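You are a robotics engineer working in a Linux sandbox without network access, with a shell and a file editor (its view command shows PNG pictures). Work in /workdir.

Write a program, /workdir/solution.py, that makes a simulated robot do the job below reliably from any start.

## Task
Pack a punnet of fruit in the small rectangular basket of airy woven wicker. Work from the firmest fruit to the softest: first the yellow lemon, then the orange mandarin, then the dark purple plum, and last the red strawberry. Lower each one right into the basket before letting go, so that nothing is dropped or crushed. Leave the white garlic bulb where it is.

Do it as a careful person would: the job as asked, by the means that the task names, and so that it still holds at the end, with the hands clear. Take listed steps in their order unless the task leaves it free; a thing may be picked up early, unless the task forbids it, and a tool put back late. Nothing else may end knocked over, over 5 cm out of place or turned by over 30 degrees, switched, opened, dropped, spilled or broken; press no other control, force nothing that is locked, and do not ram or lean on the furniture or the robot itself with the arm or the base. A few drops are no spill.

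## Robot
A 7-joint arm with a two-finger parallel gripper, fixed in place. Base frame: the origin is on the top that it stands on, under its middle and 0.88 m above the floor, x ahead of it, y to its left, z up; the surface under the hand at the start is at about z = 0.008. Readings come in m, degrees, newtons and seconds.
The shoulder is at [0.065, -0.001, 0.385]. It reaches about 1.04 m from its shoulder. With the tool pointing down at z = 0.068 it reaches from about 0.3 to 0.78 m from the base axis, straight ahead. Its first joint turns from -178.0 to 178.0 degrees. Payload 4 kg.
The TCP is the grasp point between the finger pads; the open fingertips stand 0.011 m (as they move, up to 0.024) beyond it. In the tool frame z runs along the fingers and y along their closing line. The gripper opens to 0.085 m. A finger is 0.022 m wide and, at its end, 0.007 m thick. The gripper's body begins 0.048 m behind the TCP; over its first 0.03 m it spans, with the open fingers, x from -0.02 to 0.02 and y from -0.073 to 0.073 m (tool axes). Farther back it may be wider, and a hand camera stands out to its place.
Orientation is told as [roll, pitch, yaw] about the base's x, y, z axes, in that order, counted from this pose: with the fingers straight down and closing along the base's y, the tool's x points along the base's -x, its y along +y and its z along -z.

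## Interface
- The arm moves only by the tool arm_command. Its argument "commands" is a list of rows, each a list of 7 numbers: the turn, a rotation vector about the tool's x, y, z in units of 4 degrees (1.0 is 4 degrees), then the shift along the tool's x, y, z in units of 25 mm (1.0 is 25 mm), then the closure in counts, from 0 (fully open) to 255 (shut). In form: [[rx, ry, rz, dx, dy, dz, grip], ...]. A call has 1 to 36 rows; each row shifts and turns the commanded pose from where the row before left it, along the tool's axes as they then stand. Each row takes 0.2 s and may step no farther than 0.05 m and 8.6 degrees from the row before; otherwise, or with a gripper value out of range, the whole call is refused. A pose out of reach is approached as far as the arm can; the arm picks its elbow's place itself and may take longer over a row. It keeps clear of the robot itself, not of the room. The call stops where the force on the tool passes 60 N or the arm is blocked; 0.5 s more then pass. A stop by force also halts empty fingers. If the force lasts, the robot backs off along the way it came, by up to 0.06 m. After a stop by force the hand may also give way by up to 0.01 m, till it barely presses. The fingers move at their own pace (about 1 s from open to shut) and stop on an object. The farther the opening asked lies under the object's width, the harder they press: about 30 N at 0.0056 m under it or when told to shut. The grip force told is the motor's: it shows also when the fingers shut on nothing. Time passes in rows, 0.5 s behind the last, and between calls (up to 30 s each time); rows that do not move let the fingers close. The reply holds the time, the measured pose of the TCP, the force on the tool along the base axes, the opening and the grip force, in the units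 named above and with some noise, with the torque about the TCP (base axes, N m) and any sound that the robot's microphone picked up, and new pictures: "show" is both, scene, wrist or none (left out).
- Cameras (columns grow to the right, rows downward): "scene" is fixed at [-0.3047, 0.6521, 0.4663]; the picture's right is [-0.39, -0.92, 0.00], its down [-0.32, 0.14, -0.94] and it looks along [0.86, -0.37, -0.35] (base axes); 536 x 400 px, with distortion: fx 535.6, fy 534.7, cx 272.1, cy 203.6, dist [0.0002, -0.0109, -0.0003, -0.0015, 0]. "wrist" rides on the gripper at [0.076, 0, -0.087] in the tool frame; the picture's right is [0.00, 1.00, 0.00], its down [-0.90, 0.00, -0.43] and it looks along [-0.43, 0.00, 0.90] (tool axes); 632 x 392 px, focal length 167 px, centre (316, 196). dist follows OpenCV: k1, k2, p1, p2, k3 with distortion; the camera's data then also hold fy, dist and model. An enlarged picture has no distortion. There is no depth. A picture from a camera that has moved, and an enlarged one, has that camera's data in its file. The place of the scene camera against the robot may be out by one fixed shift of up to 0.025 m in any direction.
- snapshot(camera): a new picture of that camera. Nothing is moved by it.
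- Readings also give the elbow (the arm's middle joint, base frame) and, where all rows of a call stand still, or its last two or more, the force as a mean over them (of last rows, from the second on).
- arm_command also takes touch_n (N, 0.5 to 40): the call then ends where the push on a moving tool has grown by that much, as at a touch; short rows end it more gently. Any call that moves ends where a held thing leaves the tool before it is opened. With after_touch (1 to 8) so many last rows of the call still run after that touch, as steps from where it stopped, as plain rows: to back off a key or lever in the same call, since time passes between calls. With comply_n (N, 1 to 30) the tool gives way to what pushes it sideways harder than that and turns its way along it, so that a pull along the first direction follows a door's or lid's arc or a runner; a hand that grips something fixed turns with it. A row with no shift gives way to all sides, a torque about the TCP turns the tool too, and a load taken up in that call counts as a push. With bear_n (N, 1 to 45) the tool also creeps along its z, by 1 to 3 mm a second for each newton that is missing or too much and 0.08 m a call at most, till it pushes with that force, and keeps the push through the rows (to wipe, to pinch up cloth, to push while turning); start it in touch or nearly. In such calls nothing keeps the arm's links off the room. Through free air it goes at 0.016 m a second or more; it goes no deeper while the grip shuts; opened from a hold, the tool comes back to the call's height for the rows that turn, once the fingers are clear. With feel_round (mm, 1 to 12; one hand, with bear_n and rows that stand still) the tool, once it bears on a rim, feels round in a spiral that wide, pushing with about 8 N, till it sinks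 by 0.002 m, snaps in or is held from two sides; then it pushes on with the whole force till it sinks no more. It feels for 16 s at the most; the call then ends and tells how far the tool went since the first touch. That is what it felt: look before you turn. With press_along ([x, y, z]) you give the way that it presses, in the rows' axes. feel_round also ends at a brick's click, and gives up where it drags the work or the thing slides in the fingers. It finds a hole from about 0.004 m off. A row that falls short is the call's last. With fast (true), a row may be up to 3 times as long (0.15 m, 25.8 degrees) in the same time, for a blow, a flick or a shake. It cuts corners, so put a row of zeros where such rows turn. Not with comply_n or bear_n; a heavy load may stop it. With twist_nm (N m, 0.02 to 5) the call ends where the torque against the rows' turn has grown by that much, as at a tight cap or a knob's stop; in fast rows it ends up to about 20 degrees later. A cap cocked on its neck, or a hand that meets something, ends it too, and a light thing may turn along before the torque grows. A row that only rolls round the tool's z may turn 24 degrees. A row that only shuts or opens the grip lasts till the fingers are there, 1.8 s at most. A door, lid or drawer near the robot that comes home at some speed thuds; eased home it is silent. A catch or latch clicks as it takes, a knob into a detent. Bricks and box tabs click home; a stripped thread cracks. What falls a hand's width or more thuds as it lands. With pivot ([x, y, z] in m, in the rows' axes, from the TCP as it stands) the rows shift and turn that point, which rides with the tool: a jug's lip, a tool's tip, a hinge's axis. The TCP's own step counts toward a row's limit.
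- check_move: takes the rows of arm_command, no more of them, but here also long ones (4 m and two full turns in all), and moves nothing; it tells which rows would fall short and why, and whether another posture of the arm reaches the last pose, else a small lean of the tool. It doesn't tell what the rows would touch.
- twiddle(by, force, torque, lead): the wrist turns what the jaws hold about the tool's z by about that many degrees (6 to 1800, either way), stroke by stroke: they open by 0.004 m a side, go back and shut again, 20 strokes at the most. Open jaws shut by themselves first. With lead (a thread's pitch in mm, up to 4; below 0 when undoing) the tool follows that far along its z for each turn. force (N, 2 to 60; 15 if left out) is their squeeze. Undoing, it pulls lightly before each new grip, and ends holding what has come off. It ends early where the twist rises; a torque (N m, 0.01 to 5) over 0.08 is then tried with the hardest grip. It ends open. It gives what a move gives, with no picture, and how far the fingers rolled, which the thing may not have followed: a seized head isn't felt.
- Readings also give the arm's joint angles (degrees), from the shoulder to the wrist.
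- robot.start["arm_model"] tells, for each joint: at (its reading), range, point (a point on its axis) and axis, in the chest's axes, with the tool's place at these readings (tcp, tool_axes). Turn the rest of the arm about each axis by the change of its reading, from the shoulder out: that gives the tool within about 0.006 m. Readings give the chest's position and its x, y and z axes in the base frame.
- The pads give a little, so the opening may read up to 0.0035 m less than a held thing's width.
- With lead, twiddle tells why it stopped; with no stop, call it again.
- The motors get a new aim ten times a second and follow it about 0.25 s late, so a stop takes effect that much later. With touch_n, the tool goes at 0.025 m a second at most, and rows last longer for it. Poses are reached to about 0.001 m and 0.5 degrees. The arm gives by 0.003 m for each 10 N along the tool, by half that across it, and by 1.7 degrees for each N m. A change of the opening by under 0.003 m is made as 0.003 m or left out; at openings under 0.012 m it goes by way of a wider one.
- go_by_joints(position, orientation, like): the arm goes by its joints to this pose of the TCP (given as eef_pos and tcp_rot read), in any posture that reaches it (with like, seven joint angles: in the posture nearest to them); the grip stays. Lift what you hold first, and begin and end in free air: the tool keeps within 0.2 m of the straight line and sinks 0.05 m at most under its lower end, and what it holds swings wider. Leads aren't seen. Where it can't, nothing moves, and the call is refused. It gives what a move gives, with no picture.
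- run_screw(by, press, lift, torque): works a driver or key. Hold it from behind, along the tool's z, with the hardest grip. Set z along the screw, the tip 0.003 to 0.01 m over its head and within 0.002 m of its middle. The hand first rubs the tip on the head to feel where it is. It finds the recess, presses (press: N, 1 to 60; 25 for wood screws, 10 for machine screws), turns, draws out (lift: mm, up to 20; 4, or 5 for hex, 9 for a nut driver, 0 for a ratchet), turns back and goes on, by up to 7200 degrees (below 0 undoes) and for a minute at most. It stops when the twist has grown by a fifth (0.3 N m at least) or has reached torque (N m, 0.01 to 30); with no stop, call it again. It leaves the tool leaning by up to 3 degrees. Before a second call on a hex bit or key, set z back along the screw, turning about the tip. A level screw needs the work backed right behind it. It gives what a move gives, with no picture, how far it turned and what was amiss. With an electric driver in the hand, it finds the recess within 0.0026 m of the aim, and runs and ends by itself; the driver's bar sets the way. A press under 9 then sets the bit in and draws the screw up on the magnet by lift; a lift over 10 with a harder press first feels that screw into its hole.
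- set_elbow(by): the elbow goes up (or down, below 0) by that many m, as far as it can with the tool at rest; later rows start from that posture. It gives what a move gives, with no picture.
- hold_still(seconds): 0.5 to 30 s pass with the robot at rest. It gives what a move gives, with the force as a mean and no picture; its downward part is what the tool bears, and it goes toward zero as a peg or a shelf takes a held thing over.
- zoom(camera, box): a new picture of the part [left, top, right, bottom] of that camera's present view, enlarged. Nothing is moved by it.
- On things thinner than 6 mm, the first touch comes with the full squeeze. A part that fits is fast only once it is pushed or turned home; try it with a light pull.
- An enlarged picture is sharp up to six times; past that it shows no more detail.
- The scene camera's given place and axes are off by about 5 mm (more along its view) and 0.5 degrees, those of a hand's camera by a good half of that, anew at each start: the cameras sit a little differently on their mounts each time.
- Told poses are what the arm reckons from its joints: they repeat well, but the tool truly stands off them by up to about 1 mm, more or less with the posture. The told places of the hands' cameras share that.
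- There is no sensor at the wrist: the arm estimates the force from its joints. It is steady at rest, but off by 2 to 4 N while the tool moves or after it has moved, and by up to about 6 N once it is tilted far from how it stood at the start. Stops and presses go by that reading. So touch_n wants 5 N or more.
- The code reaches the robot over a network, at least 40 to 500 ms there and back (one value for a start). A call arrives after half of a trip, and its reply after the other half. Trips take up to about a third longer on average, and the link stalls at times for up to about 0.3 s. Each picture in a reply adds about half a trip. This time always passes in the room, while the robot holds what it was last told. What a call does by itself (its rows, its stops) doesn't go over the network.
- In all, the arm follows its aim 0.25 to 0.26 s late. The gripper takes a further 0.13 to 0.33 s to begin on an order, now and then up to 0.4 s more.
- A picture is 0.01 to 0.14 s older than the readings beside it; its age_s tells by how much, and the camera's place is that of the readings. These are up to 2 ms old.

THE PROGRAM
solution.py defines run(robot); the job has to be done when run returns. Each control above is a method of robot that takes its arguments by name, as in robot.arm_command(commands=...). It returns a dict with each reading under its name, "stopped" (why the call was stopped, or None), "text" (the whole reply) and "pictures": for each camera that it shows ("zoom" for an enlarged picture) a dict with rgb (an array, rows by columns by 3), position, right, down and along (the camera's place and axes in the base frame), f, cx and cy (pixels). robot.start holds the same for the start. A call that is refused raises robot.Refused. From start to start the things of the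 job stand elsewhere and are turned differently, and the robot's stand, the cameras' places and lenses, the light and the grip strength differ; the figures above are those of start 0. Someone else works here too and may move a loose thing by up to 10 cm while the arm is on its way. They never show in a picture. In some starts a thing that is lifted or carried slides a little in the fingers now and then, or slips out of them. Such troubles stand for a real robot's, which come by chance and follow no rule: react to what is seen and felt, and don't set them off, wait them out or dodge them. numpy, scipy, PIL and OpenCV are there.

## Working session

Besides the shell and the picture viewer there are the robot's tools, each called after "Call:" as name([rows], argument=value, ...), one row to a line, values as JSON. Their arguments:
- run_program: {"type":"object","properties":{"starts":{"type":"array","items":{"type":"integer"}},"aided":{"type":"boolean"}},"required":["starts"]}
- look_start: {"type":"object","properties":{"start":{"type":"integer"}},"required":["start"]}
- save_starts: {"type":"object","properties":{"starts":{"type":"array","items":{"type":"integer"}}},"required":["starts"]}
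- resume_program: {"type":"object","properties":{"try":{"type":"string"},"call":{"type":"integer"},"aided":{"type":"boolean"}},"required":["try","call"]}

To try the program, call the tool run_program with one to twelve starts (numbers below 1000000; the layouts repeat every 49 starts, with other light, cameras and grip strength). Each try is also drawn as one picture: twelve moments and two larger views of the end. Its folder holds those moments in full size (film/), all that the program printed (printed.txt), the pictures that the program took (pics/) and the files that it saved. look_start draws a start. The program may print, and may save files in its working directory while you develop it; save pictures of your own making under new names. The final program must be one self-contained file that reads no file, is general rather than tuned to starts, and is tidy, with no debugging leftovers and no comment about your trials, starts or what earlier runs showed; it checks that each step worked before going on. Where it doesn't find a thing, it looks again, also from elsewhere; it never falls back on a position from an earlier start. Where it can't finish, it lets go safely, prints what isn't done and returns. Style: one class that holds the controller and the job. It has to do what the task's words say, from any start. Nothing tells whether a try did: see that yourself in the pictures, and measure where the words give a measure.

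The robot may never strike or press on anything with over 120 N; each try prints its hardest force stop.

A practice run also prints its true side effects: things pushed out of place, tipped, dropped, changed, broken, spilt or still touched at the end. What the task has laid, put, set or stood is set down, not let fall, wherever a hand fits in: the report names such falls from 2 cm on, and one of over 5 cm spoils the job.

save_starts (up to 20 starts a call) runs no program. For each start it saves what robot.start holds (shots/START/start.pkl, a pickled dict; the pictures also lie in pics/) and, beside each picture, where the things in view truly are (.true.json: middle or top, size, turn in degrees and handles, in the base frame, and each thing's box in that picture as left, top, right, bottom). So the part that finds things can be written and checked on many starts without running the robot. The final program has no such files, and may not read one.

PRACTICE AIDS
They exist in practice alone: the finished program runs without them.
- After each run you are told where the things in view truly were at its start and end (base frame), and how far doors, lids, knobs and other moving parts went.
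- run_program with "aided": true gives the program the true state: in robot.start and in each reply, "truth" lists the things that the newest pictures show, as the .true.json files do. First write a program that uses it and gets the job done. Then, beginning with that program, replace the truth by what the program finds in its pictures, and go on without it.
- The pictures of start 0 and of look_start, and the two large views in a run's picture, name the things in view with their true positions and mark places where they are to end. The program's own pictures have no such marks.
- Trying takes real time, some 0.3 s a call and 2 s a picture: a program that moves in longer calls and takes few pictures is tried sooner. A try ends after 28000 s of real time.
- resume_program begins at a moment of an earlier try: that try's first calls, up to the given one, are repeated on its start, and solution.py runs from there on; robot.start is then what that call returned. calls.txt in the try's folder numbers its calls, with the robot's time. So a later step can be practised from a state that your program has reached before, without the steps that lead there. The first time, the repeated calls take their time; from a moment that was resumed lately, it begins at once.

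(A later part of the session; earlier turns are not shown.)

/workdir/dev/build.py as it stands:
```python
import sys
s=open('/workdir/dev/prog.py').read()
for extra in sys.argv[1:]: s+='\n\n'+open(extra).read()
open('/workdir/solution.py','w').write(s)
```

Call:
run_program(starts=[195,10044,10022,10041,10001,10007,10013,10019,10028,10034])

```text
start 195: the program ran to its end; ended at 239 s after 132 calls; force stops 0; side effects: none; picture: runs/064_start195/film.png
truly, at the start (base frame, m): lemon middle [0.484, 0.532, 0.036], turned -101.0 degrees; condiment basket middle [0.677, 0.072, 0.035], turned -90.0 degrees; mandarin middle [0.484, 0.671, 0.031], turned -169.0 degrees; plum middle [0.352, 0.348, 0.035], turned 138.0 degrees; strawberry middle [0.387, 0.655, 0.021], turned 8.0 degrees
truly, at the end (base frame, m): lemon middle [0.682, 0.008, 0.032], turned 20.0 degrees; condiment basket middle [0.677, 0.072, 0.035], turned -90.0 degrees; mandarin middle [0.662, 0.141, 0.027], turned 133.0 degrees; plum middle [0.699, 0.079, 0.031], turned 24.0 degrees; strawberry middle [0.655, 0.072, 0.017], turned -62.0 degrees; red mug middle [0.619, 0.395, 0.058], turned -60.0 degrees; small glass middle [0.62, 0.5, 0.036], turned -90.0 degrees; garlic middle [0.3, 0.23, 0.023], turned -90.0 degrees
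truly, parts that move: tap spout turns from -10 (shut) to 70 (open) degrees: 0 at the start, 0 to 0 on the way, 0 at the end; tap lever turns from 0 (shut) to 28 (open) degrees: -0 at the start, -0 to -0 on the way, -0 at the end
tight plum 1.7
All four fruits were set down in the basket.

start 10044: the program ran to its end; ended at 208 s after 128 calls; force stops 0; side effects: none; picture: runs/064_start10044/film.png
truly, at the start (base frame, m): lemon middle [0.484, 0.532, 0.036], turned -101.0 degrees; condiment basket middle [0.677, 0.073, 0.035], turned -90.0 degrees; mandarin middle [0.484, 0.671, 0.031], turned -168.0 degrees; plum middle [0.352, 0.348, 0.035], turned 138.0 degrees; strawberry middle [0.387, 0.655, 0.021], turned 8.0 degrees; toaster middle [0.379, -0.163, 0.125], turned -40.0 degrees; garlic middle [0.3, 0.23, 0.023], turned -90.0 degrees; toaster board middle [0.365, -0.18, 0.015], turned -130.0 degrees; large serving tray middle [0.534, -0.334, 0.175], turned -135.0 degrees
truly, at the end (base frame, m): lemon middle [0.676, 0.006, 0.032], turned 0.0 degrees; condiment basket middle [0.675, 0.072, 0.035], turned -91.0 degrees; mandarin middle [0.659, 0.138, 0.027], turned 131.0 degrees; plum middle [0.697, 0.077, 0.031], turned 5.0 degrees; strawberry middle [0.652, 0.068, 0.017], turned -64.0 degrees; red mug middle [0.619, 0.395, 0.058], turned -60.0 degrees; garlic middle [0.3, 0.23, 0.023], turned -90.0 degrees; small glass middle [0.62, 0.5, 0.036], turned -90.0 degrees
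truly, parts that move: tap spout turns from -10 (shut) to 70 (open) degrees: 0 at the start, 0 to 0 on the way, 0 at the end; tap lever turns from 0 (shut) to 28 (open) degrees: -0 at the start, -0 to -0 on the way, -0 at the end
tight plum 0.6
All four fruits were set down in the basket.

start 10022: the program ran to its end; ended at 221 s after 126 calls; force stops 0; side effects: none; picture: runs/064_start10022/film.png
truly, at the start (base frame, m): lemon middle [0.578, -0.018, 0.036], turned 56.0 degrees; condiment basket middle [0.553, -0.383, 0.035], turned -135.0 degrees; mandarin middle [0.541, 0.168, 0.031], turned -169.0 degrees; plum middle [0.4, 0.056, 0.035], turned -90.0 degrees; strawberry middle [0.646, 0.083, 0.021], turned 89.0 degrees; red mug middle [0.717, -0.158, 0.058], turned -105.0 degrees; garlic middle [0.375, -0.049, 0.023], turned -135.0 degrees; small glass middle [0.792, -0.085, 0.036], turned -135.0 degrees
truly, at the end (base frame, m): lemon middle [0.511, -0.429, 0.032], turned -46.0 degrees; condiment basket middle [0.553, -0.383, 0.035], turned -135.0 degrees; mandarin middle [0.591, -0.326, 0.027], turned 143.0 degrees; plum middle [0.576, -0.392, 0.031], turned 121.0 degrees; strawberry middle [0.539, -0.367, 0.017], turned 31.0 degrees; red mug middle [0.717, -0.158, 0.058], turned -105.0 degrees; garlic middle [0.375, -0.049, 0.023], turned -135.0 degrees; small glass middle [0.792, -0.085, 0.036], turned -135.0 degrees
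truly, parts that move: corner drawer slides from 0 (shut) to 288 (open) mm: 0 at the start, 0 to 0 on the way, 0 at the end
All four fruits were set down in the basket.

start 10041: the program ran to its end; ended at 231 s after 128 calls; force stops 0; side effects: none; picture: runs/064_start10041/film.png
truly, at the start (base frame, m): lemon middle [0.612, -0.086, 0.036], turned 167.0 degrees; condiment basket middle [0.518, -0.431, 0.035], turned -135.0 degrees; mandarin middle [0.755, 0.112, 0.031], turned 45.0 degrees; plum middle [0.521, 0.1, 0.035], turned 114.0 degrees; strawberry middle [0.678, 0.178, 0.021], turned -10.0 degrees; red mug middle [0.717, -0.158, 0.058], turned -105.0 degrees; garlic middle [0.375, -0.049, 0.023], turned -135.0 degrees; small glass middle [0.792, -0.085, 0.036], turned -135.0 degrees
truly, at the end (base frame, m): lemon middle [0.467, -0.487, 0.032], turned 137.0 degrees; condiment basket middle [0.518, -0.431, 0.035], turned -135.0 degrees; mandarin middle [0.556, -0.377, 0.027], turned -35.0 degrees; plum middle [0.539, -0.442, 0.031], turned -38.0 degrees; strawberry middle [0.499, -0.418, 0.017], turned -89.0 degrees; red mug middle [0.717, -0.158, 0.058], turned -105.0 degrees; garlic middle [0.375, -0.049, 0.023], turned -135.0 degrees; small glass middle [0.792, -0.085, 0.036], turned -135.0 degrees
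truly, parts that move: toaster lever slides from 0 (shut) to 76 (open) mm: -0 at the start, -0 to -0 on the way, -0 at the end; toaster browning dial turns from 0 (shut) to 250 (open) degrees: 100 at the start, 100 to 100 on the way, 100 at the end; tap spout turns from -10 (shut) to 70 (open) degrees: 0 at the start, 0 to 0 on the way, 0 at the end
unseen {'strawberry'} None
All four fruits were set down in the basket.

start 10001: the program ran to its end; ended at 184 s after 124 calls; force stops 0; side effects: none; picture: runs/064_start10001/film.png
truly, at the start (base frame, m): lemon middle [0.314, 0.611, 0.036], turned -127.0 degrees; condiment basket middle [0.484, 0.196, 0.035], turned 3.0 degrees; mandarin middle [0.381, 0.388, 0.031], turned -167.0 degrees; plum middle [0.481, 0.415, 0.035], turned 126.0 degrees; strawberry middle [0.535, 0.664, 0.021], turned 61.0 degrees; garlic middle [0.3, 0.23, 0.023], turned -90.0 degrees
truly, at the end (base frame, m): lemon middle [0.55, 0.203, 0.032], turned 100.0 degrees; condiment basket middle [0.484, 0.196, 0.035], turned 3.0 degrees; mandarin middle [0.416, 0.203, 0.027], turned 172.0 degrees; plum middle [0.482, 0.177, 0.031], turned 130.0 degrees; strawberry middle [0.484, 0.226, 0.017], turned -80.0 degrees; red mug middle [0.619, 0.395, 0.058], turned -60.0 degrees; garlic middle [0.3, 0.23, 0.023], turned -90.0 degrees; small glass middle [0.62, 0.5, 0.036], turned -90.0 degrees
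All four fruits were set down in the basket.

start 10007: the program ran to its end; ended at 208 s after 123 calls; force stops 0; side effects: none; picture: runs/064_start10007/film.png
truly, at the start (base frame, m): lemon middle [0.486, 0.376, 0.036], turned -24.0 degrees; condiment basket middle [0.593, 0.187, 0.035], turned 9.0 degrees; mandarin middle [0.256, 0.557, 0.031], turned 74.0 degrees; plum middle [0.472, 0.521, 0.035], turned -62.0 degrees; strawberry middle [0.364, 0.649, 0.021], turned -149.0 degrees; toaster middle [0.379, -0.163, 0.125], turned -40.0 degrees; garlic middle [0.3, 0.23, 0.023], turned -90.0 degrees; toaster board middle [0.365, -0.18, 0.015], turned -130.0 degrees
truly, at the end (base frame, m): lemon middle [0.664, 0.196, 0.033], turned -80.0 degrees; condiment basket middle [0.593, 0.187, 0.035], turned 9.0 degrees; mandarin middle [0.525, 0.19, 0.027], turned 37.0 degrees; plum middle [0.592, 0.167, 0.031], turned -78.0 degrees; strawberry middle [0.596, 0.217, 0.017], turned 63.0 degrees; red mug middle [0.619, 0.395, 0.058], turned -60.0 degrees; garlic middle [0.3, 0.23, 0.023], turned -90.0 degrees; small glass middle [0.62, 0.5, 0.036], turned -90.0 degrees
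All four fruits were set down in the basket.

start 10013: the program ran to its end; ended at 168 s after 120 calls; force stops 0; side effects: none; picture: runs/064_start10013/film.png
truly, at the start (base frame, m): lemon middle [0.424, 0.382, 0.036], turned 146.0 degrees; condiment basket middle [0.479, 0.202, 0.035], turned 4.0 degrees; mandarin middle [0.315, 0.587, 0.031], turned -152.0 degrees; plum middle [0.311, 0.367, 0.035], turned 62.0 degrees; strawberry middle [0.554, 0.581, 0.021], turned -46.0 degrees; garlic middle [0.3, 0.23, 0.023], turned -90.0 degrees
truly, at the end (base frame, m): lemon middle [0.544, 0.21, 0.032], turned 101.0 degrees; condiment basket middle [0.479, 0.202, 0.035], turned 4.0 degrees; mandarin middle [0.411, 0.212, 0.027], turned 157.0 degrees; plum middle [0.476, 0.182, 0.031], turned 138.0 degrees; strawberry middle [0.477, 0.228, 0.017], turned 174.0 degrees; red mug middle [0.619, 0.395, 0.058], turned -60.0 degrees; garlic middle [0.3, 0.23, 0.023], turned -90.0 degrees; small glass middle [0.62, 0.5, 0.036], turned -90.0 degrees
All four fruits were set down in the basket.

start 10019: the program ran to its end; ended at 217 s after 123 calls; force stops 0; side effects: none; picture: runs/064_start10019/film.png
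truly, at the start (base frame, m): lemon middle [0.278, 0.484, 0.036], turned -167.0 degrees; condiment basket middle [0.598, 0.141, 0.035], turned -10.0 degrees; mandarin middle [0.513, 0.516, 0.031], turned -34.0 degrees; plum middle [0.271, 0.61, 0.035], turned -92.0 degrees; strawberry middle [0.316, 0.372, 0.021], turned 78.0 degrees; garlic middle [0.3, 0.23, 0.023], turned -90.0 degrees; red mug middle [0.619, 0.395, 0.058], turned -60.0 degrees
truly, at the end (base frame, m): lemon middle [0.663, 0.131, 0.032], turned 63.0 degrees; condiment basket middle [0.598, 0.141, 0.035], turned -10.0 degrees; mandarin middle [0.532, 0.139, 0.027], turned -57.0 degrees; plum middle [0.597, 0.162, 0.031], turned -125.0 degrees; strawberry middle [0.596, 0.118, 0.017], turned 68.0 degrees; red mug middle [0.619, 0.395, 0.058], turned -60.0 degrees; garlic middle [0.3, 0.23, 0.023], turned -90.0 degrees; small glass middle [0.62, 0.5, 0.036], turned -90.0 degrees
All four fruits were set down in the basket.

start 10028: the program ran to its end; ended at 224 s after 124 calls; force stops 0; side effects: none; picture: runs/064_start10028/film.png
truly, at the start (base frame, m): lemon middle [0.48, 0.5, 0.036], turned -179.0 degrees; condiment basket middle [0.662, 0.12, 0.035], turned -90.0 degrees; mandarin middle [0.368, 0.642, 0.031], turned 37.0 degrees; plum middle [0.308, 0.343, 0.035], turned -158.0 degrees; strawberry middle [0.32, 0.513, 0.021], turned -86.0 degrees; garlic middle [0.3, 0.23, 0.023], turned -90.0 degrees
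truly, at the end (base frame, m): lemon middle [0.666, 0.053, 0.032], turned 5.0 degrees; condiment basket middle [0.662, 0.12, 0.035], turned -90.0 degrees; mandarin middle [0.649, 0.186, 0.027], turned -54.0 degrees; plum middle [0.684, 0.124, 0.031], turned 15.0 degrees; strawberry middle [0.638, 0.117, 0.017], turned -146.0 degrees; red mug middle [0.619, 0.395, 0.058], turned -60.0 degrees; small glass middle [0.62, 0.5, 0.036], turned -90.0 degrees; garlic middle [0.3, 0.23, 0.023], turned -90.0 degrees
truly, parts that move: tap spout turns from -10 (shut) to 70 (open) degrees: 0 at the start, 0 to 0 on the way, 0 at the end
All four fruits were set down in the basket.

start 10034: the program ran to its end; ended at 200 s after 126 calls; force stops 0; side effects: none; picture: runs/064_start10034/film.png
truly, at the start (base frame, m): lemon middle [0.433, 0.334, 0.036], turned -163.0 degrees; condiment basket middle [0.562, 0.152, 0.035], turned 10.0 degrees; mandarin middle [0.528, 0.625, 0.031], turned -143.0 degrees; plum middle [0.258, 0.516, 0.035], turned 163.0 degrees; strawberry middle [0.309, 0.636, 0.021], turned 106.0 degrees; garlic middle [0.3, 0.23, 0.023], turned -90.0 degrees; red mug middle [0.619, 0.395, 0.058], turned -60.0 degrees; small glass middle [0.62, 0.5, 0.036], turned -90.0 degrees
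truly, at the end (base frame, m): lemon middle [0.625, 0.167, 0.032], turned 107.0 degrees; condiment basket middle [0.562, 0.152, 0.035], turned 10.0 degrees; mandarin middle [0.49, 0.158, 0.027], turned 91.0 degrees; plum middle [0.56, 0.131, 0.031], turned 136.0 degrees; strawberry middle [0.555, 0.175, 0.017], turned 34.0 degrees; red mug middle [0.619, 0.395, 0.058], turned -60.0 degrees; small glass middle [0.62, 0.5, 0.036], turned -90.0 degrees; garlic middle [0.3, 0.23, 0.023], turned -90.0 degrees
All four fruits were set down in the basket.
```

```bash
cd /workdir; for d in runs/064_*; do echo -n "$d: "; grep -h "## squeeze" $d/trace.txt | awk '{printf "%s %s %s %s | ", $3,$4,$5,$6}'; echo; done; python3 dev/build.py; cp dev/prog.py dev/prog_v12.py; md5sum solution.py dev/prog.py
```

```text
runs/064_start10001: lemon 58.0 0.0551 10.5 | mandarin 62.0 0.0593 11.7 | plum 48.0 0.0432 7.8 | strawberry 26.0 0.0244 13.2 | 
runs/064_start10007: lemon 59.1 0.0552 11.3 | mandarin 62.0 0.0581 11.5 | plum 48.6 0.0439 11.8 | strawberry 28.1 0.0252 9.1 | 
runs/064_start10013: lemon 58.0 0.0552 10.2 | mandarin 62.0 0.0583 9.8 | plum 48.5 0.0439 7.4 | strawberry 29.0 0.0269 8.5 | 
runs/064_start10019: lemon 58.0 0.0545 16.1 | mandarin 62.0 0.0583 16.4 | plum 48.0 0.0437 15.5 | strawberry 26.6 0.0235 13.2 | 
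runs/064_start10022: lemon 58.0 0.0547 15.0 | mandarin 62.0 0.0588 17.3 | plum 48.0 0.0435 13.9 | strawberry 29.0 0.026 11.7 | 
runs/064_start10028: lemon 58.0 0.0547 14.4 | mandarin 62.0 0.0581 12.3 | plum 48.0 0.0432 9.6 | strawberry 26.5 0.0233 10.6 | 
runs/064_start10034: lemon 58.0 0.0549 12.5 | mandarin 62.0 0.0588 11.4 | plum 48.1 0.043 8.1 | strawberry 29.0 0.0262 8.2 | 
runs/064_start10041: lemon 58.3 0.0552 11.9 | mandarin 62.0 0.0588 12.1 | plum 48.0 0.0437 8.1 | strawberry 28.2 0.0256 12.0 | 
runs/064_start10044: lemon 58.0 0.0552 10.6 | mandarin 62.0 0.0589 8.2 | plum 48.0 0.0439 7.8 | strawberry 29.0 0.0265 7.4 | 
runs/064_start195: lemon 58.0 0.0543 16.7 | mandarin 62.0 0.0585 12.3 | plum 48.3 0.0437 9.8 | strawberry 29.0 0.0255 8.8 | 
e5184a6debdc74e659dc102375c23125  solution.py
e5184a6debdc74e659dc102375c23125  dev/prog.py
```

View /workdir/runs/064_start195/film.png

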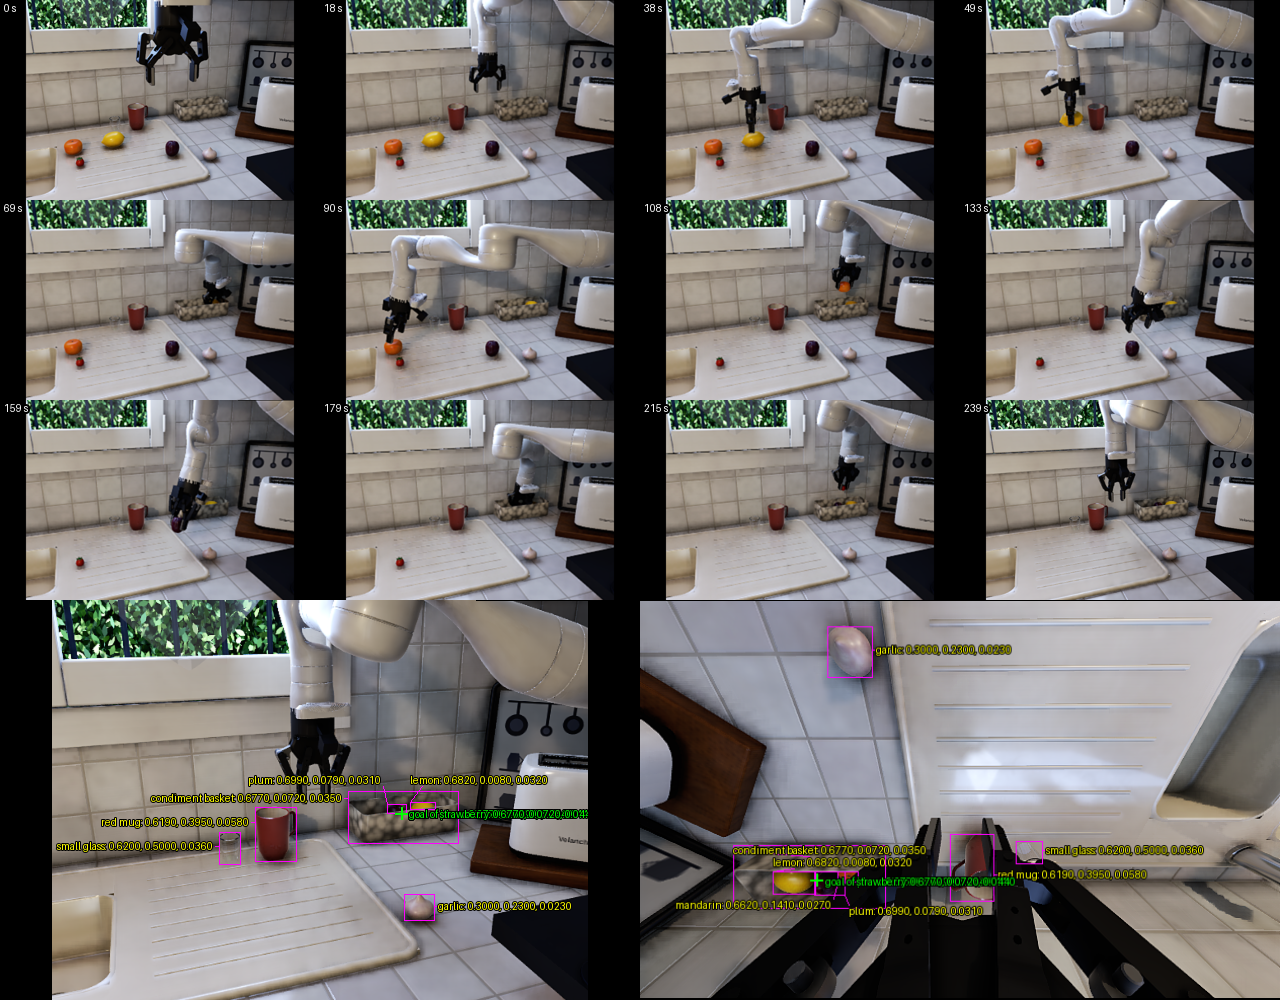

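Call:
run_program(starts=[19992,20043,20097,20148,20202,20257,20314,20368,20419,20473,20525,20578])

```text
start 19992: the program ran to its end; ended at 219 s after 126 calls; force stops 0; side effects: none; picture: runs/065_start19992/film.png
truly, at the start (base frame, m): lemon middle [0.405, 0.503, 0.036], turned 131.0 degrees; condiment basket middle [0.565, 0.173, 0.035], turned -157.0 degrees; mandarin middle [0.435, 0.642, 0.031], turned 16.0 degrees; plum middle [0.287, 0.554, 0.035], turned 84.0 degrees; strawberry middle [0.318, 0.356, 0.021], turned 24.0 degrees; garlic middle [0.3, 0.23, 0.023], turned -90.0 degrees
truly, at the end (base frame, m): lemon middle [0.624, 0.199, 0.032], turned 120.0 degrees; condiment basket middle [0.565, 0.173, 0.035], turned -157.0 degrees; mandarin middle [0.497, 0.16, 0.027], turned -113.0 degrees; plum middle [0.566, 0.152, 0.031], turned 141.0 degrees; strawberry middle [0.557, 0.196, 0.017], turned 15.0 degrees; red mug middle [0.619, 0.395, 0.058], turned -60.0 degrees; small glass middle [0.62, 0.5, 0.036], turned -90.0 degrees; garlic middle [0.3, 0.23, 0.023], turned -90.0 degrees
truly, parts that move: tap spout turns from -10 (shut) to 70 (open) degrees: 0 at the start, 0 to 0 on the way, 0 at the end
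All four fruits were set down in the basket.

start 20043: the program ran to its end; ended at 201 s after 120 calls; force stops 0; side effects: none; picture: runs/065_start20043/film.png
truly, at the start (base frame, m): lemon middle [0.243, 0.49, 0.036], turned 72.0 degrees; condiment basket middle [0.541, 0.145, 0.035], turned 5.0 degrees; mandarin middle [0.427, 0.614, 0.031], turned 161.0 degrees; plum middle [0.403, 0.524, 0.035], turned -153.0 degrees; strawberry middle [0.304, 0.357, 0.021], turned -94.0 degrees; garlic middle [0.3, 0.23, 0.023], turned -90.0 degrees
truly, at the end (base frame, m): lemon middle [0.61, 0.147, 0.033], turned -81.0 degrees; condiment basket middle [0.541, 0.145, 0.035], turned 5.0 degrees; mandarin middle [0.47, 0.153, 0.027], turned 91.0 degrees; plum middle [0.537, 0.125, 0.031], turned 129.0 degrees; strawberry middle [0.54, 0.169, 0.017], turned -114.0 degrees; red mug middle [0.619, 0.395, 0.058], turned -60.0 degrees; garlic middle [0.3, 0.23, 0.023], turned -90.0 degrees; small glass middle [0.62, 0.5, 0.036], turned -90.0 degrees
All four fruits were set down in the basket.

start 20097: the program ran to its end; ended at 219 s after 126 calls; force stops 0; side effects: none; picture: runs/065_start20097/film.png
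truly, at the start (base frame, m): lemon middle [0.249, 0.421, 0.036], turned 26.0 degrees; condiment basket middle [0.596, 0.178, 0.035], turned 159.0 degrees; mandarin middle [0.486, 0.668, 0.031], turned 77.0 degrees; plum middle [0.379, 0.345, 0.035], turned 72.0 degrees; strawberry middle [0.499, 0.493, 0.021], turned 78.0 degrees; toaster lever middle [0.359, -0.187, 0.157], slid to -0.0 (shut 0.0, open 0.076); toaster middle [0.379, -0.163, 0.125], turned -40.0 degrees; garlic middle [0.3, 0.23, 0.023], turned -90.0 degrees; toaster board middle [0.365, -0.18, 0.015], turned -130.0 degrees
truly, at the end (base frame, m): lemon middle [0.664, 0.15, 0.033], turned -109.0 degrees; condiment basket middle [0.596, 0.178, 0.035], turned 159.0 degrees; mandarin middle [0.533, 0.19, 0.027], turned -93.0 degrees; plum middle [0.602, 0.195, 0.031], turned 71.0 degrees; strawberry middle [0.594, 0.149, 0.017], turned 48.0 degrees; red mug middle [0.619, 0.395, 0.058], turned -60.0 degrees; garlic middle [0.3, 0.23, 0.023], turned -90.0 degrees; small glass middle [0.62, 0.5, 0.036], turned -90.0 degrees
truly, parts that move: toaster lever slides from 0 (shut) to 76 (open) mm: -0 at the start, -0 to -0 on the way, -0 at the end
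All four fruits were set down in the basket.

start 20148: the program ran to its end; ended at 203 s after 125 calls; force stops 0; side effects: none; picture: runs/065_start20148/film.png
truly, at the start (base frame, m): lemon middle [0.46, 0.356, 0.036], turned 174.0 degrees; condiment basket middle [0.541, 0.184, 0.035], turned 3.0 degrees; mandarin middle [0.244, 0.548, 0.031], turned 165.0 degrees; plum middle [0.28, 0.387, 0.035], turned 139.0 degrees; strawberry middle [0.376, 0.547, 0.021], turned -72.0 degrees; toaster lever middle [0.359, -0.187, 0.157], slid to -0.0 (shut 0.0, open 0.076); toaster middle [0.379, -0.163, 0.125], turned -40.0 degrees; garlic middle [0.3, 0.23, 0.023], turned -90.0 degrees; toaster board middle [0.365, -0.18, 0.015], turned -130.0 degrees
truly, at the end (base frame, m): lemon middle [0.606, 0.191, 0.032], turned 100.0 degrees; condiment basket middle [0.541, 0.184, 0.035], turned 3.0 degrees; mandarin middle [0.471, 0.194, 0.027], turned 114.0 degrees; plum middle [0.536, 0.166, 0.031], turned 123.0 degrees; strawberry middle [0.538, 0.209, 0.017], turned -113.0 degrees; red mug middle [0.619, 0.395, 0.058], turned -60.0 degrees; small glass middle [0.62, 0.5, 0.036], turned -90.0 degrees; garlic middle [0.3, 0.23, 0.023], turned -90.0 degrees
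truly, parts that move: toaster lever slides from 0 (shut) to 76 (open) mm: -0 at the start, -0 to -0 on the way, -0 at the end
All four fruits were set down in the basket.

start 20202: the program ran to its end; ended at 173 s after 119 calls; force stops 0; side effects: none; picture: runs/065_start20202/film.png
truly, at the start (base frame, m): lemon middle [0.468, 0.399, 0.036], turned 53.0 degrees; condiment basket middle [0.558, 0.179, 0.035], turned 9.0 degrees; mandarin middle [0.435, 0.567, 0.031], turned 129.0 degrees; plum middle [0.266, 0.533, 0.035], turned -41.0 degrees; strawberry middle [0.373, 0.677, 0.021], turned -4.0 degrees; garlic middle [0.3, 0.23, 0.023], turned -90.0 degrees
truly, at the end (base frame, m): lemon middle [0.626, 0.189, 0.033], turned -78.0 degrees; condiment basket middle [0.558, 0.179, 0.035], turned 9.0 degrees; mandarin middle [0.49, 0.182, 0.027], turned 78.0 degrees; plum middle [0.556, 0.157, 0.031], turned -79.0 degrees; strawberry middle [0.558, 0.206, 0.017], turned -155.0 degrees; red mug middle [0.619, 0.395, 0.058], turned -60.0 degrees; small glass middle [0.62, 0.5, 0.036], turned -90.0 degrees; garlic middle [0.3, 0.23, 0.023], turned -90.0 degrees
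All four fruits were set down in the basket.

start 20257: the program ran to its end; ended at 191 s after 124 calls; force stops 0; side effects: none; picture: runs/065_start20257/film.png
truly, at the start (base frame, m): lemon middle [0.531, 0.534, 0.036], turned 75.0 degrees; condiment basket middle [0.561, 0.169, 0.035], turned 163.0 degrees; mandarin middle [0.35, 0.431, 0.031], turned -73.0 degrees; plum middle [0.305, 0.336, 0.035], turned -125.0 degrees; strawberry middle [0.298, 0.639, 0.021], turned -82.0 degrees; toaster lever middle [0.359, -0.187, 0.157], slid to -0.0 (shut 0.0, open 0.076); toaster middle [0.379, -0.163, 0.125], turned -40.0 degrees; garlic middle [0.3, 0.23, 0.023], turned -90.0 degrees; toaster board middle [0.365, -0.18, 0.015], turned -130.0 degrees
truly, at the end (base frame, m): lemon middle [0.63, 0.148, 0.033], turned -102.0 degrees; condiment basket middle [0.561, 0.169, 0.035], turned 163.0 degrees; mandarin middle [0.496, 0.172, 0.027], turned -91.0 degrees; plum middle [0.562, 0.19, 0.031], turned -118.0 degrees; strawberry middle [0.559, 0.143, 0.017], turned -153.0 degrees; red mug middle [0.619, 0.395, 0.058], turned -60.0 degrees; garlic middle [0.3, 0.23, 0.023], turned -90.0 degrees; small glass middle [0.62, 0.5, 0.036], turned -90.0 degrees
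truly, parts that move: toaster lever slides from 0 (shut) to 76 (open) mm: -0 at the start, -0 to -0 on the way, -0 at the end; corner drawer slides from 0 (shut) to 288 (open) mm: 0 at the start, 0 to 0 on the way, 0 at the end
All four fruits were set down in the basket.

start 20314: the program ran to its end; ended at 246 s after 129 calls; force stops 0; side effects: none; picture: runs/065_start20314/film.png
truly, at the start (base frame, m): lemon middle [0.27, 0.507, 0.036], turned 87.0 degrees; condiment basket middle [0.662, 0.12, 0.035], turned -90.0 degrees; mandarin middle [0.526, 0.622, 0.031], turned 61.0 degrees; plum middle [0.453, 0.48, 0.035], turned -77.0 degrees; strawberry middle [0.398, 0.562, 0.021], turned -173.0 degrees; garlic middle [0.3, 0.23, 0.023], turned -90.0 degrees; red mug middle [0.619, 0.395, 0.058], turned -60.0 degrees
truly, at the end (base frame, m): lemon middle [0.663, 0.052, 0.033], turned -175.0 degrees; condiment basket middle [0.662, 0.12, 0.035], turned -90.0 degrees; mandarin middle [0.646, 0.188, 0.027], turned -2.0 degrees; plum middle [0.683, 0.127, 0.031], turned 142.0 degrees; strawberry middle [0.638, 0.119, 0.017], turned 115.0 degrees; red mug middle [0.619, 0.395, 0.058], turned -60.0 degrees; garlic middle [0.3, 0.23, 0.023], turned -90.0 degrees; small glass middle [0.62, 0.5, 0.036], turned -90.0 degrees
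truly, parts that move: toaster lever slides from 0 (shut) to 76 (open) mm: -0 at the start, -0 to -0 on the way, -0 at the end; tap lever turns from 0 (shut) to 28 (open) degrees: -0 at the start, -0 to -0 on the way, -0 at the end; tap spout turns from -10 (shut) to 70 (open) degrees: 0 at the start, 0 to 0 on the way, 0 at the end
All four fruits were set down in the basket.

start 20368: the program ran to its end; ended at 192 s after 124 calls; force stops 0; side effects: none; picture: runs/065_start20368/film.png
truly, at the start (base frame, m): lemon middle [0.453, 0.392, 0.036], turned -39.0 degrees; condiment basket middle [0.662, 0.12, 0.035], turned -90.0 degrees; mandarin middle [0.262, 0.628, 0.031], turned 115.0 degrees; plum middle [0.278, 0.462, 0.035], turned 64.0 degrees; strawberry middle [0.356, 0.529, 0.021], turned -122.0 degrees; garlic middle [0.3, 0.23, 0.023], turned -90.0 degrees; toaster middle [0.379, -0.163, 0.125], turned -40.0 degrees; toaster board middle [0.365, -0.18, 0.015], turned -130.0 degrees
truly, at the end (base frame, m): lemon middle [0.663, 0.05, 0.033], turned -178.0 degrees; condiment basket middle [0.662, 0.12, 0.035], turned -90.0 degrees; mandarin middle [0.649, 0.187, 0.027], turned 33.0 degrees; plum middle [0.684, 0.126, 0.031], turned 172.0 degrees; strawberry middle [0.636, 0.118, 0.017], turned 178.0 degrees; red mug middle [0.619, 0.395, 0.058], turned -60.0 degrees; small glass middle [0.62, 0.5, 0.036], turned -90.0 degrees; garlic middle [0.3, 0.23, 0.023], turned -90.0 degrees
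All four fruits were set down in the basket.

start 20419: the program ran to its end; ended at 236 s after 129 calls; force stops 0; side effects: none; picture: runs/065_start20419/film.png
truly, at the start (base frame, m): lemon middle [0.283, 0.473, 0.036], turned 9.0 degrees; condiment basket middle [0.662, 0.12, 0.035], turned -90.0 degrees; mandarin middle [0.523, 0.646, 0.031], turned -16.0 degrees; plum middle [0.261, 0.338, 0.035], turned -147.0 degrees; strawberry middle [0.396, 0.595, 0.021], turned -105.0 degrees
truly, at the end (base frame, m): lemon middle [0.665, 0.051, 0.033], turned -176.0 degrees; condiment basket middle [0.662, 0.12, 0.035], turned -90.0 degrees; mandarin middle [0.645, 0.185, 0.027], turned -79.0 degrees; plum middle [0.686, 0.125, 0.031], turned 4.0 degrees; strawberry middle [0.64, 0.118, 0.017], turned 173.0 degrees; red mug middle [0.619, 0.395, 0.058], turned -60.0 degrees; garlic middle [0.3, 0.23, 0.023], turned -90.0 degrees; small glass middle [0.62, 0.5, 0.036], turned -90.0 degrees
truly, parts that move: toaster lever slides from 0 (shut) to 76 (open) mm: -0 at the start, -0 to -0 on the way, -0 at the end; tap spout turns from -10 (shut) to 70 (open) degrees: 0 at the start, 0 to 0 on the way, 0 at the end
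All four fruits were set down in the basket.

start 20473: the program ran to its end; ended at 185 s after 123 calls; force stops 0; side effects: none; picture: runs/065_start20473/film.png
truly, at the start (base frame, m): lemon middle [0.44, 0.403, 0.036], turned 45.0 degrees; condiment basket middle [0.506, 0.171, 0.035], turned -175.0 degrees; mandarin middle [0.519, 0.651, 0.031], turned -101.0 degrees; plum middle [0.418, 0.577, 0.035], turned 7.0 degrees; strawberry middle [0.271, 0.623, 0.021], turned -123.0 degrees; garlic middle [0.3, 0.23, 0.023], turned -90.0 degrees
truly, at the end (base frame, m): lemon middle [0.575, 0.175, 0.033], turned -82.0 degrees; condiment basket middle [0.506, 0.171, 0.035], turned -175.0 degrees; mandarin middle [0.437, 0.181, 0.027], turned 126.0 degrees; plum middle [0.502, 0.148, 0.031], turned -85.0 degrees; strawberry middle [0.509, 0.196, 0.017], turned 167.0 degrees; red mug middle [0.619, 0.395, 0.058], turned -60.0 degrees; small glass middle [0.62, 0.5, 0.036], turned -90.0 degrees; garlic middle [0.3, 0.23, 0.023], turned -90.0 degrees
All four fruits were set down in the basket.

start 20525: the program ran to its end; ended at 208 s after 125 calls; force stops 0; side effects: none; picture: runs/065_start20525/film.png
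truly, at the start (base frame, m): lemon middle [0.428, 0.382, 0.036], turned -147.0 degrees; condiment basket middle [0.577, 0.18, 0.035], turned 159.0 degrees; mandarin middle [0.284, 0.599, 0.031], turned -2.0 degrees; plum middle [0.289, 0.414, 0.035], turned -112.0 degrees; strawberry middle [0.314, 0.5, 0.021], turned -86.0 degrees; garlic middle [0.3, 0.23, 0.023], turned -90.0 degrees
truly, at the end (base frame, m): lemon middle [0.643, 0.159, 0.032], turned 75.0 degrees; condiment basket middle [0.577, 0.18, 0.035], turned 159.0 degrees; mandarin middle [0.51, 0.188, 0.027], turned -51.0 degrees; plum middle [0.582, 0.2, 0.031], turned -118.0 degrees; strawberry middle [0.574, 0.153, 0.017], turned -116.0 degrees; red mug middle [0.619, 0.395, 0.058], turned -60.0 degrees; garlic middle [0.3, 0.23, 0.023], turned -90.0 degrees; small glass middle [0.62, 0.5, 0.036], turned -90.0 degrees
All four fruits were set down in the basket.

start 20578: the program ran to its end; ended at 190 s after 125 calls; force stops 0; side effects: none; picture: runs/065_start20578/film.png
truly, at the start (base frame, m): lemon middle [0.466, 0.388, 0.036], turned 99.0 degrees; condiment basket middle [0.564, 0.167, 0.035], turned -19.0 degrees; mandarin middle [0.398, 0.518, 0.031], turned 171.0 degrees; plum middle [0.25, 0.559, 0.035], turned 20.0 degrees; strawberry middle [0.335, 0.623, 0.021], turned 164.0 degrees; garlic middle [0.3, 0.23, 0.023], turned -90.0 degrees
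truly, at the end (base frame, m): lemon middle [0.631, 0.149, 0.032], turned 77.0 degrees; condiment basket middle [0.564, 0.167, 0.035], turned -19.0 degrees; mandarin middle [0.498, 0.175, 0.027], turned 131.0 degrees; plum middle [0.568, 0.187, 0.031], turned -116.0 degrees; strawberry middle [0.559, 0.14, 0.017], turned 104.0 degrees; red mug middle [0.619, 0.395, 0.058], turned -60.0 degrees; small glass middle [0.62, 0.5, 0.036], turned -90.0 degrees; garlic middle [0.3, 0.23, 0.023], turned -90.0 degrees
All four fruits were set down in the basket.
```

```bash
cd /workdir; ls runs/065_start19992 runs/065_start19992/film; ls runs/065_start19992/pics | tail -6; python3 - <<'EOF'
import glob,cv2,numpy as np,os
T=[]
for d in sorted(glob.glob('runs/065_*')):
    f=sorted(glob.glob(d+'/pics/*.png'))[-1]
    im=cv2.imread(f); im=cv2.resize(im,(420,300))
    cv2.putText(im,d.split('start')[1],(5,20),0,0.6,(0,255,255),2); T.append(im)
cv2.imwrite('dev/m065.png',np.vstack([np.hstack(T[i:i+3]) for i in range(0,12,3)]))
EOF
```

```text
runs/065_start19992:
calls.txt
film
film.png
pics
printed.txt
solution.py

runs/065_start19992/film:
00_0s.png
01_20s.png
02_33s.png
03_54s.png
04_70s.png
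05_83s.png
06_102s.png
07_120s.png
08_142s.png
09_169s.png
10_191s.png
11_219s.png
144_zoom.json
144_zoom.png
145_zoom.json
145_zoom.png
153_zoom.json
153_zoom.png
```

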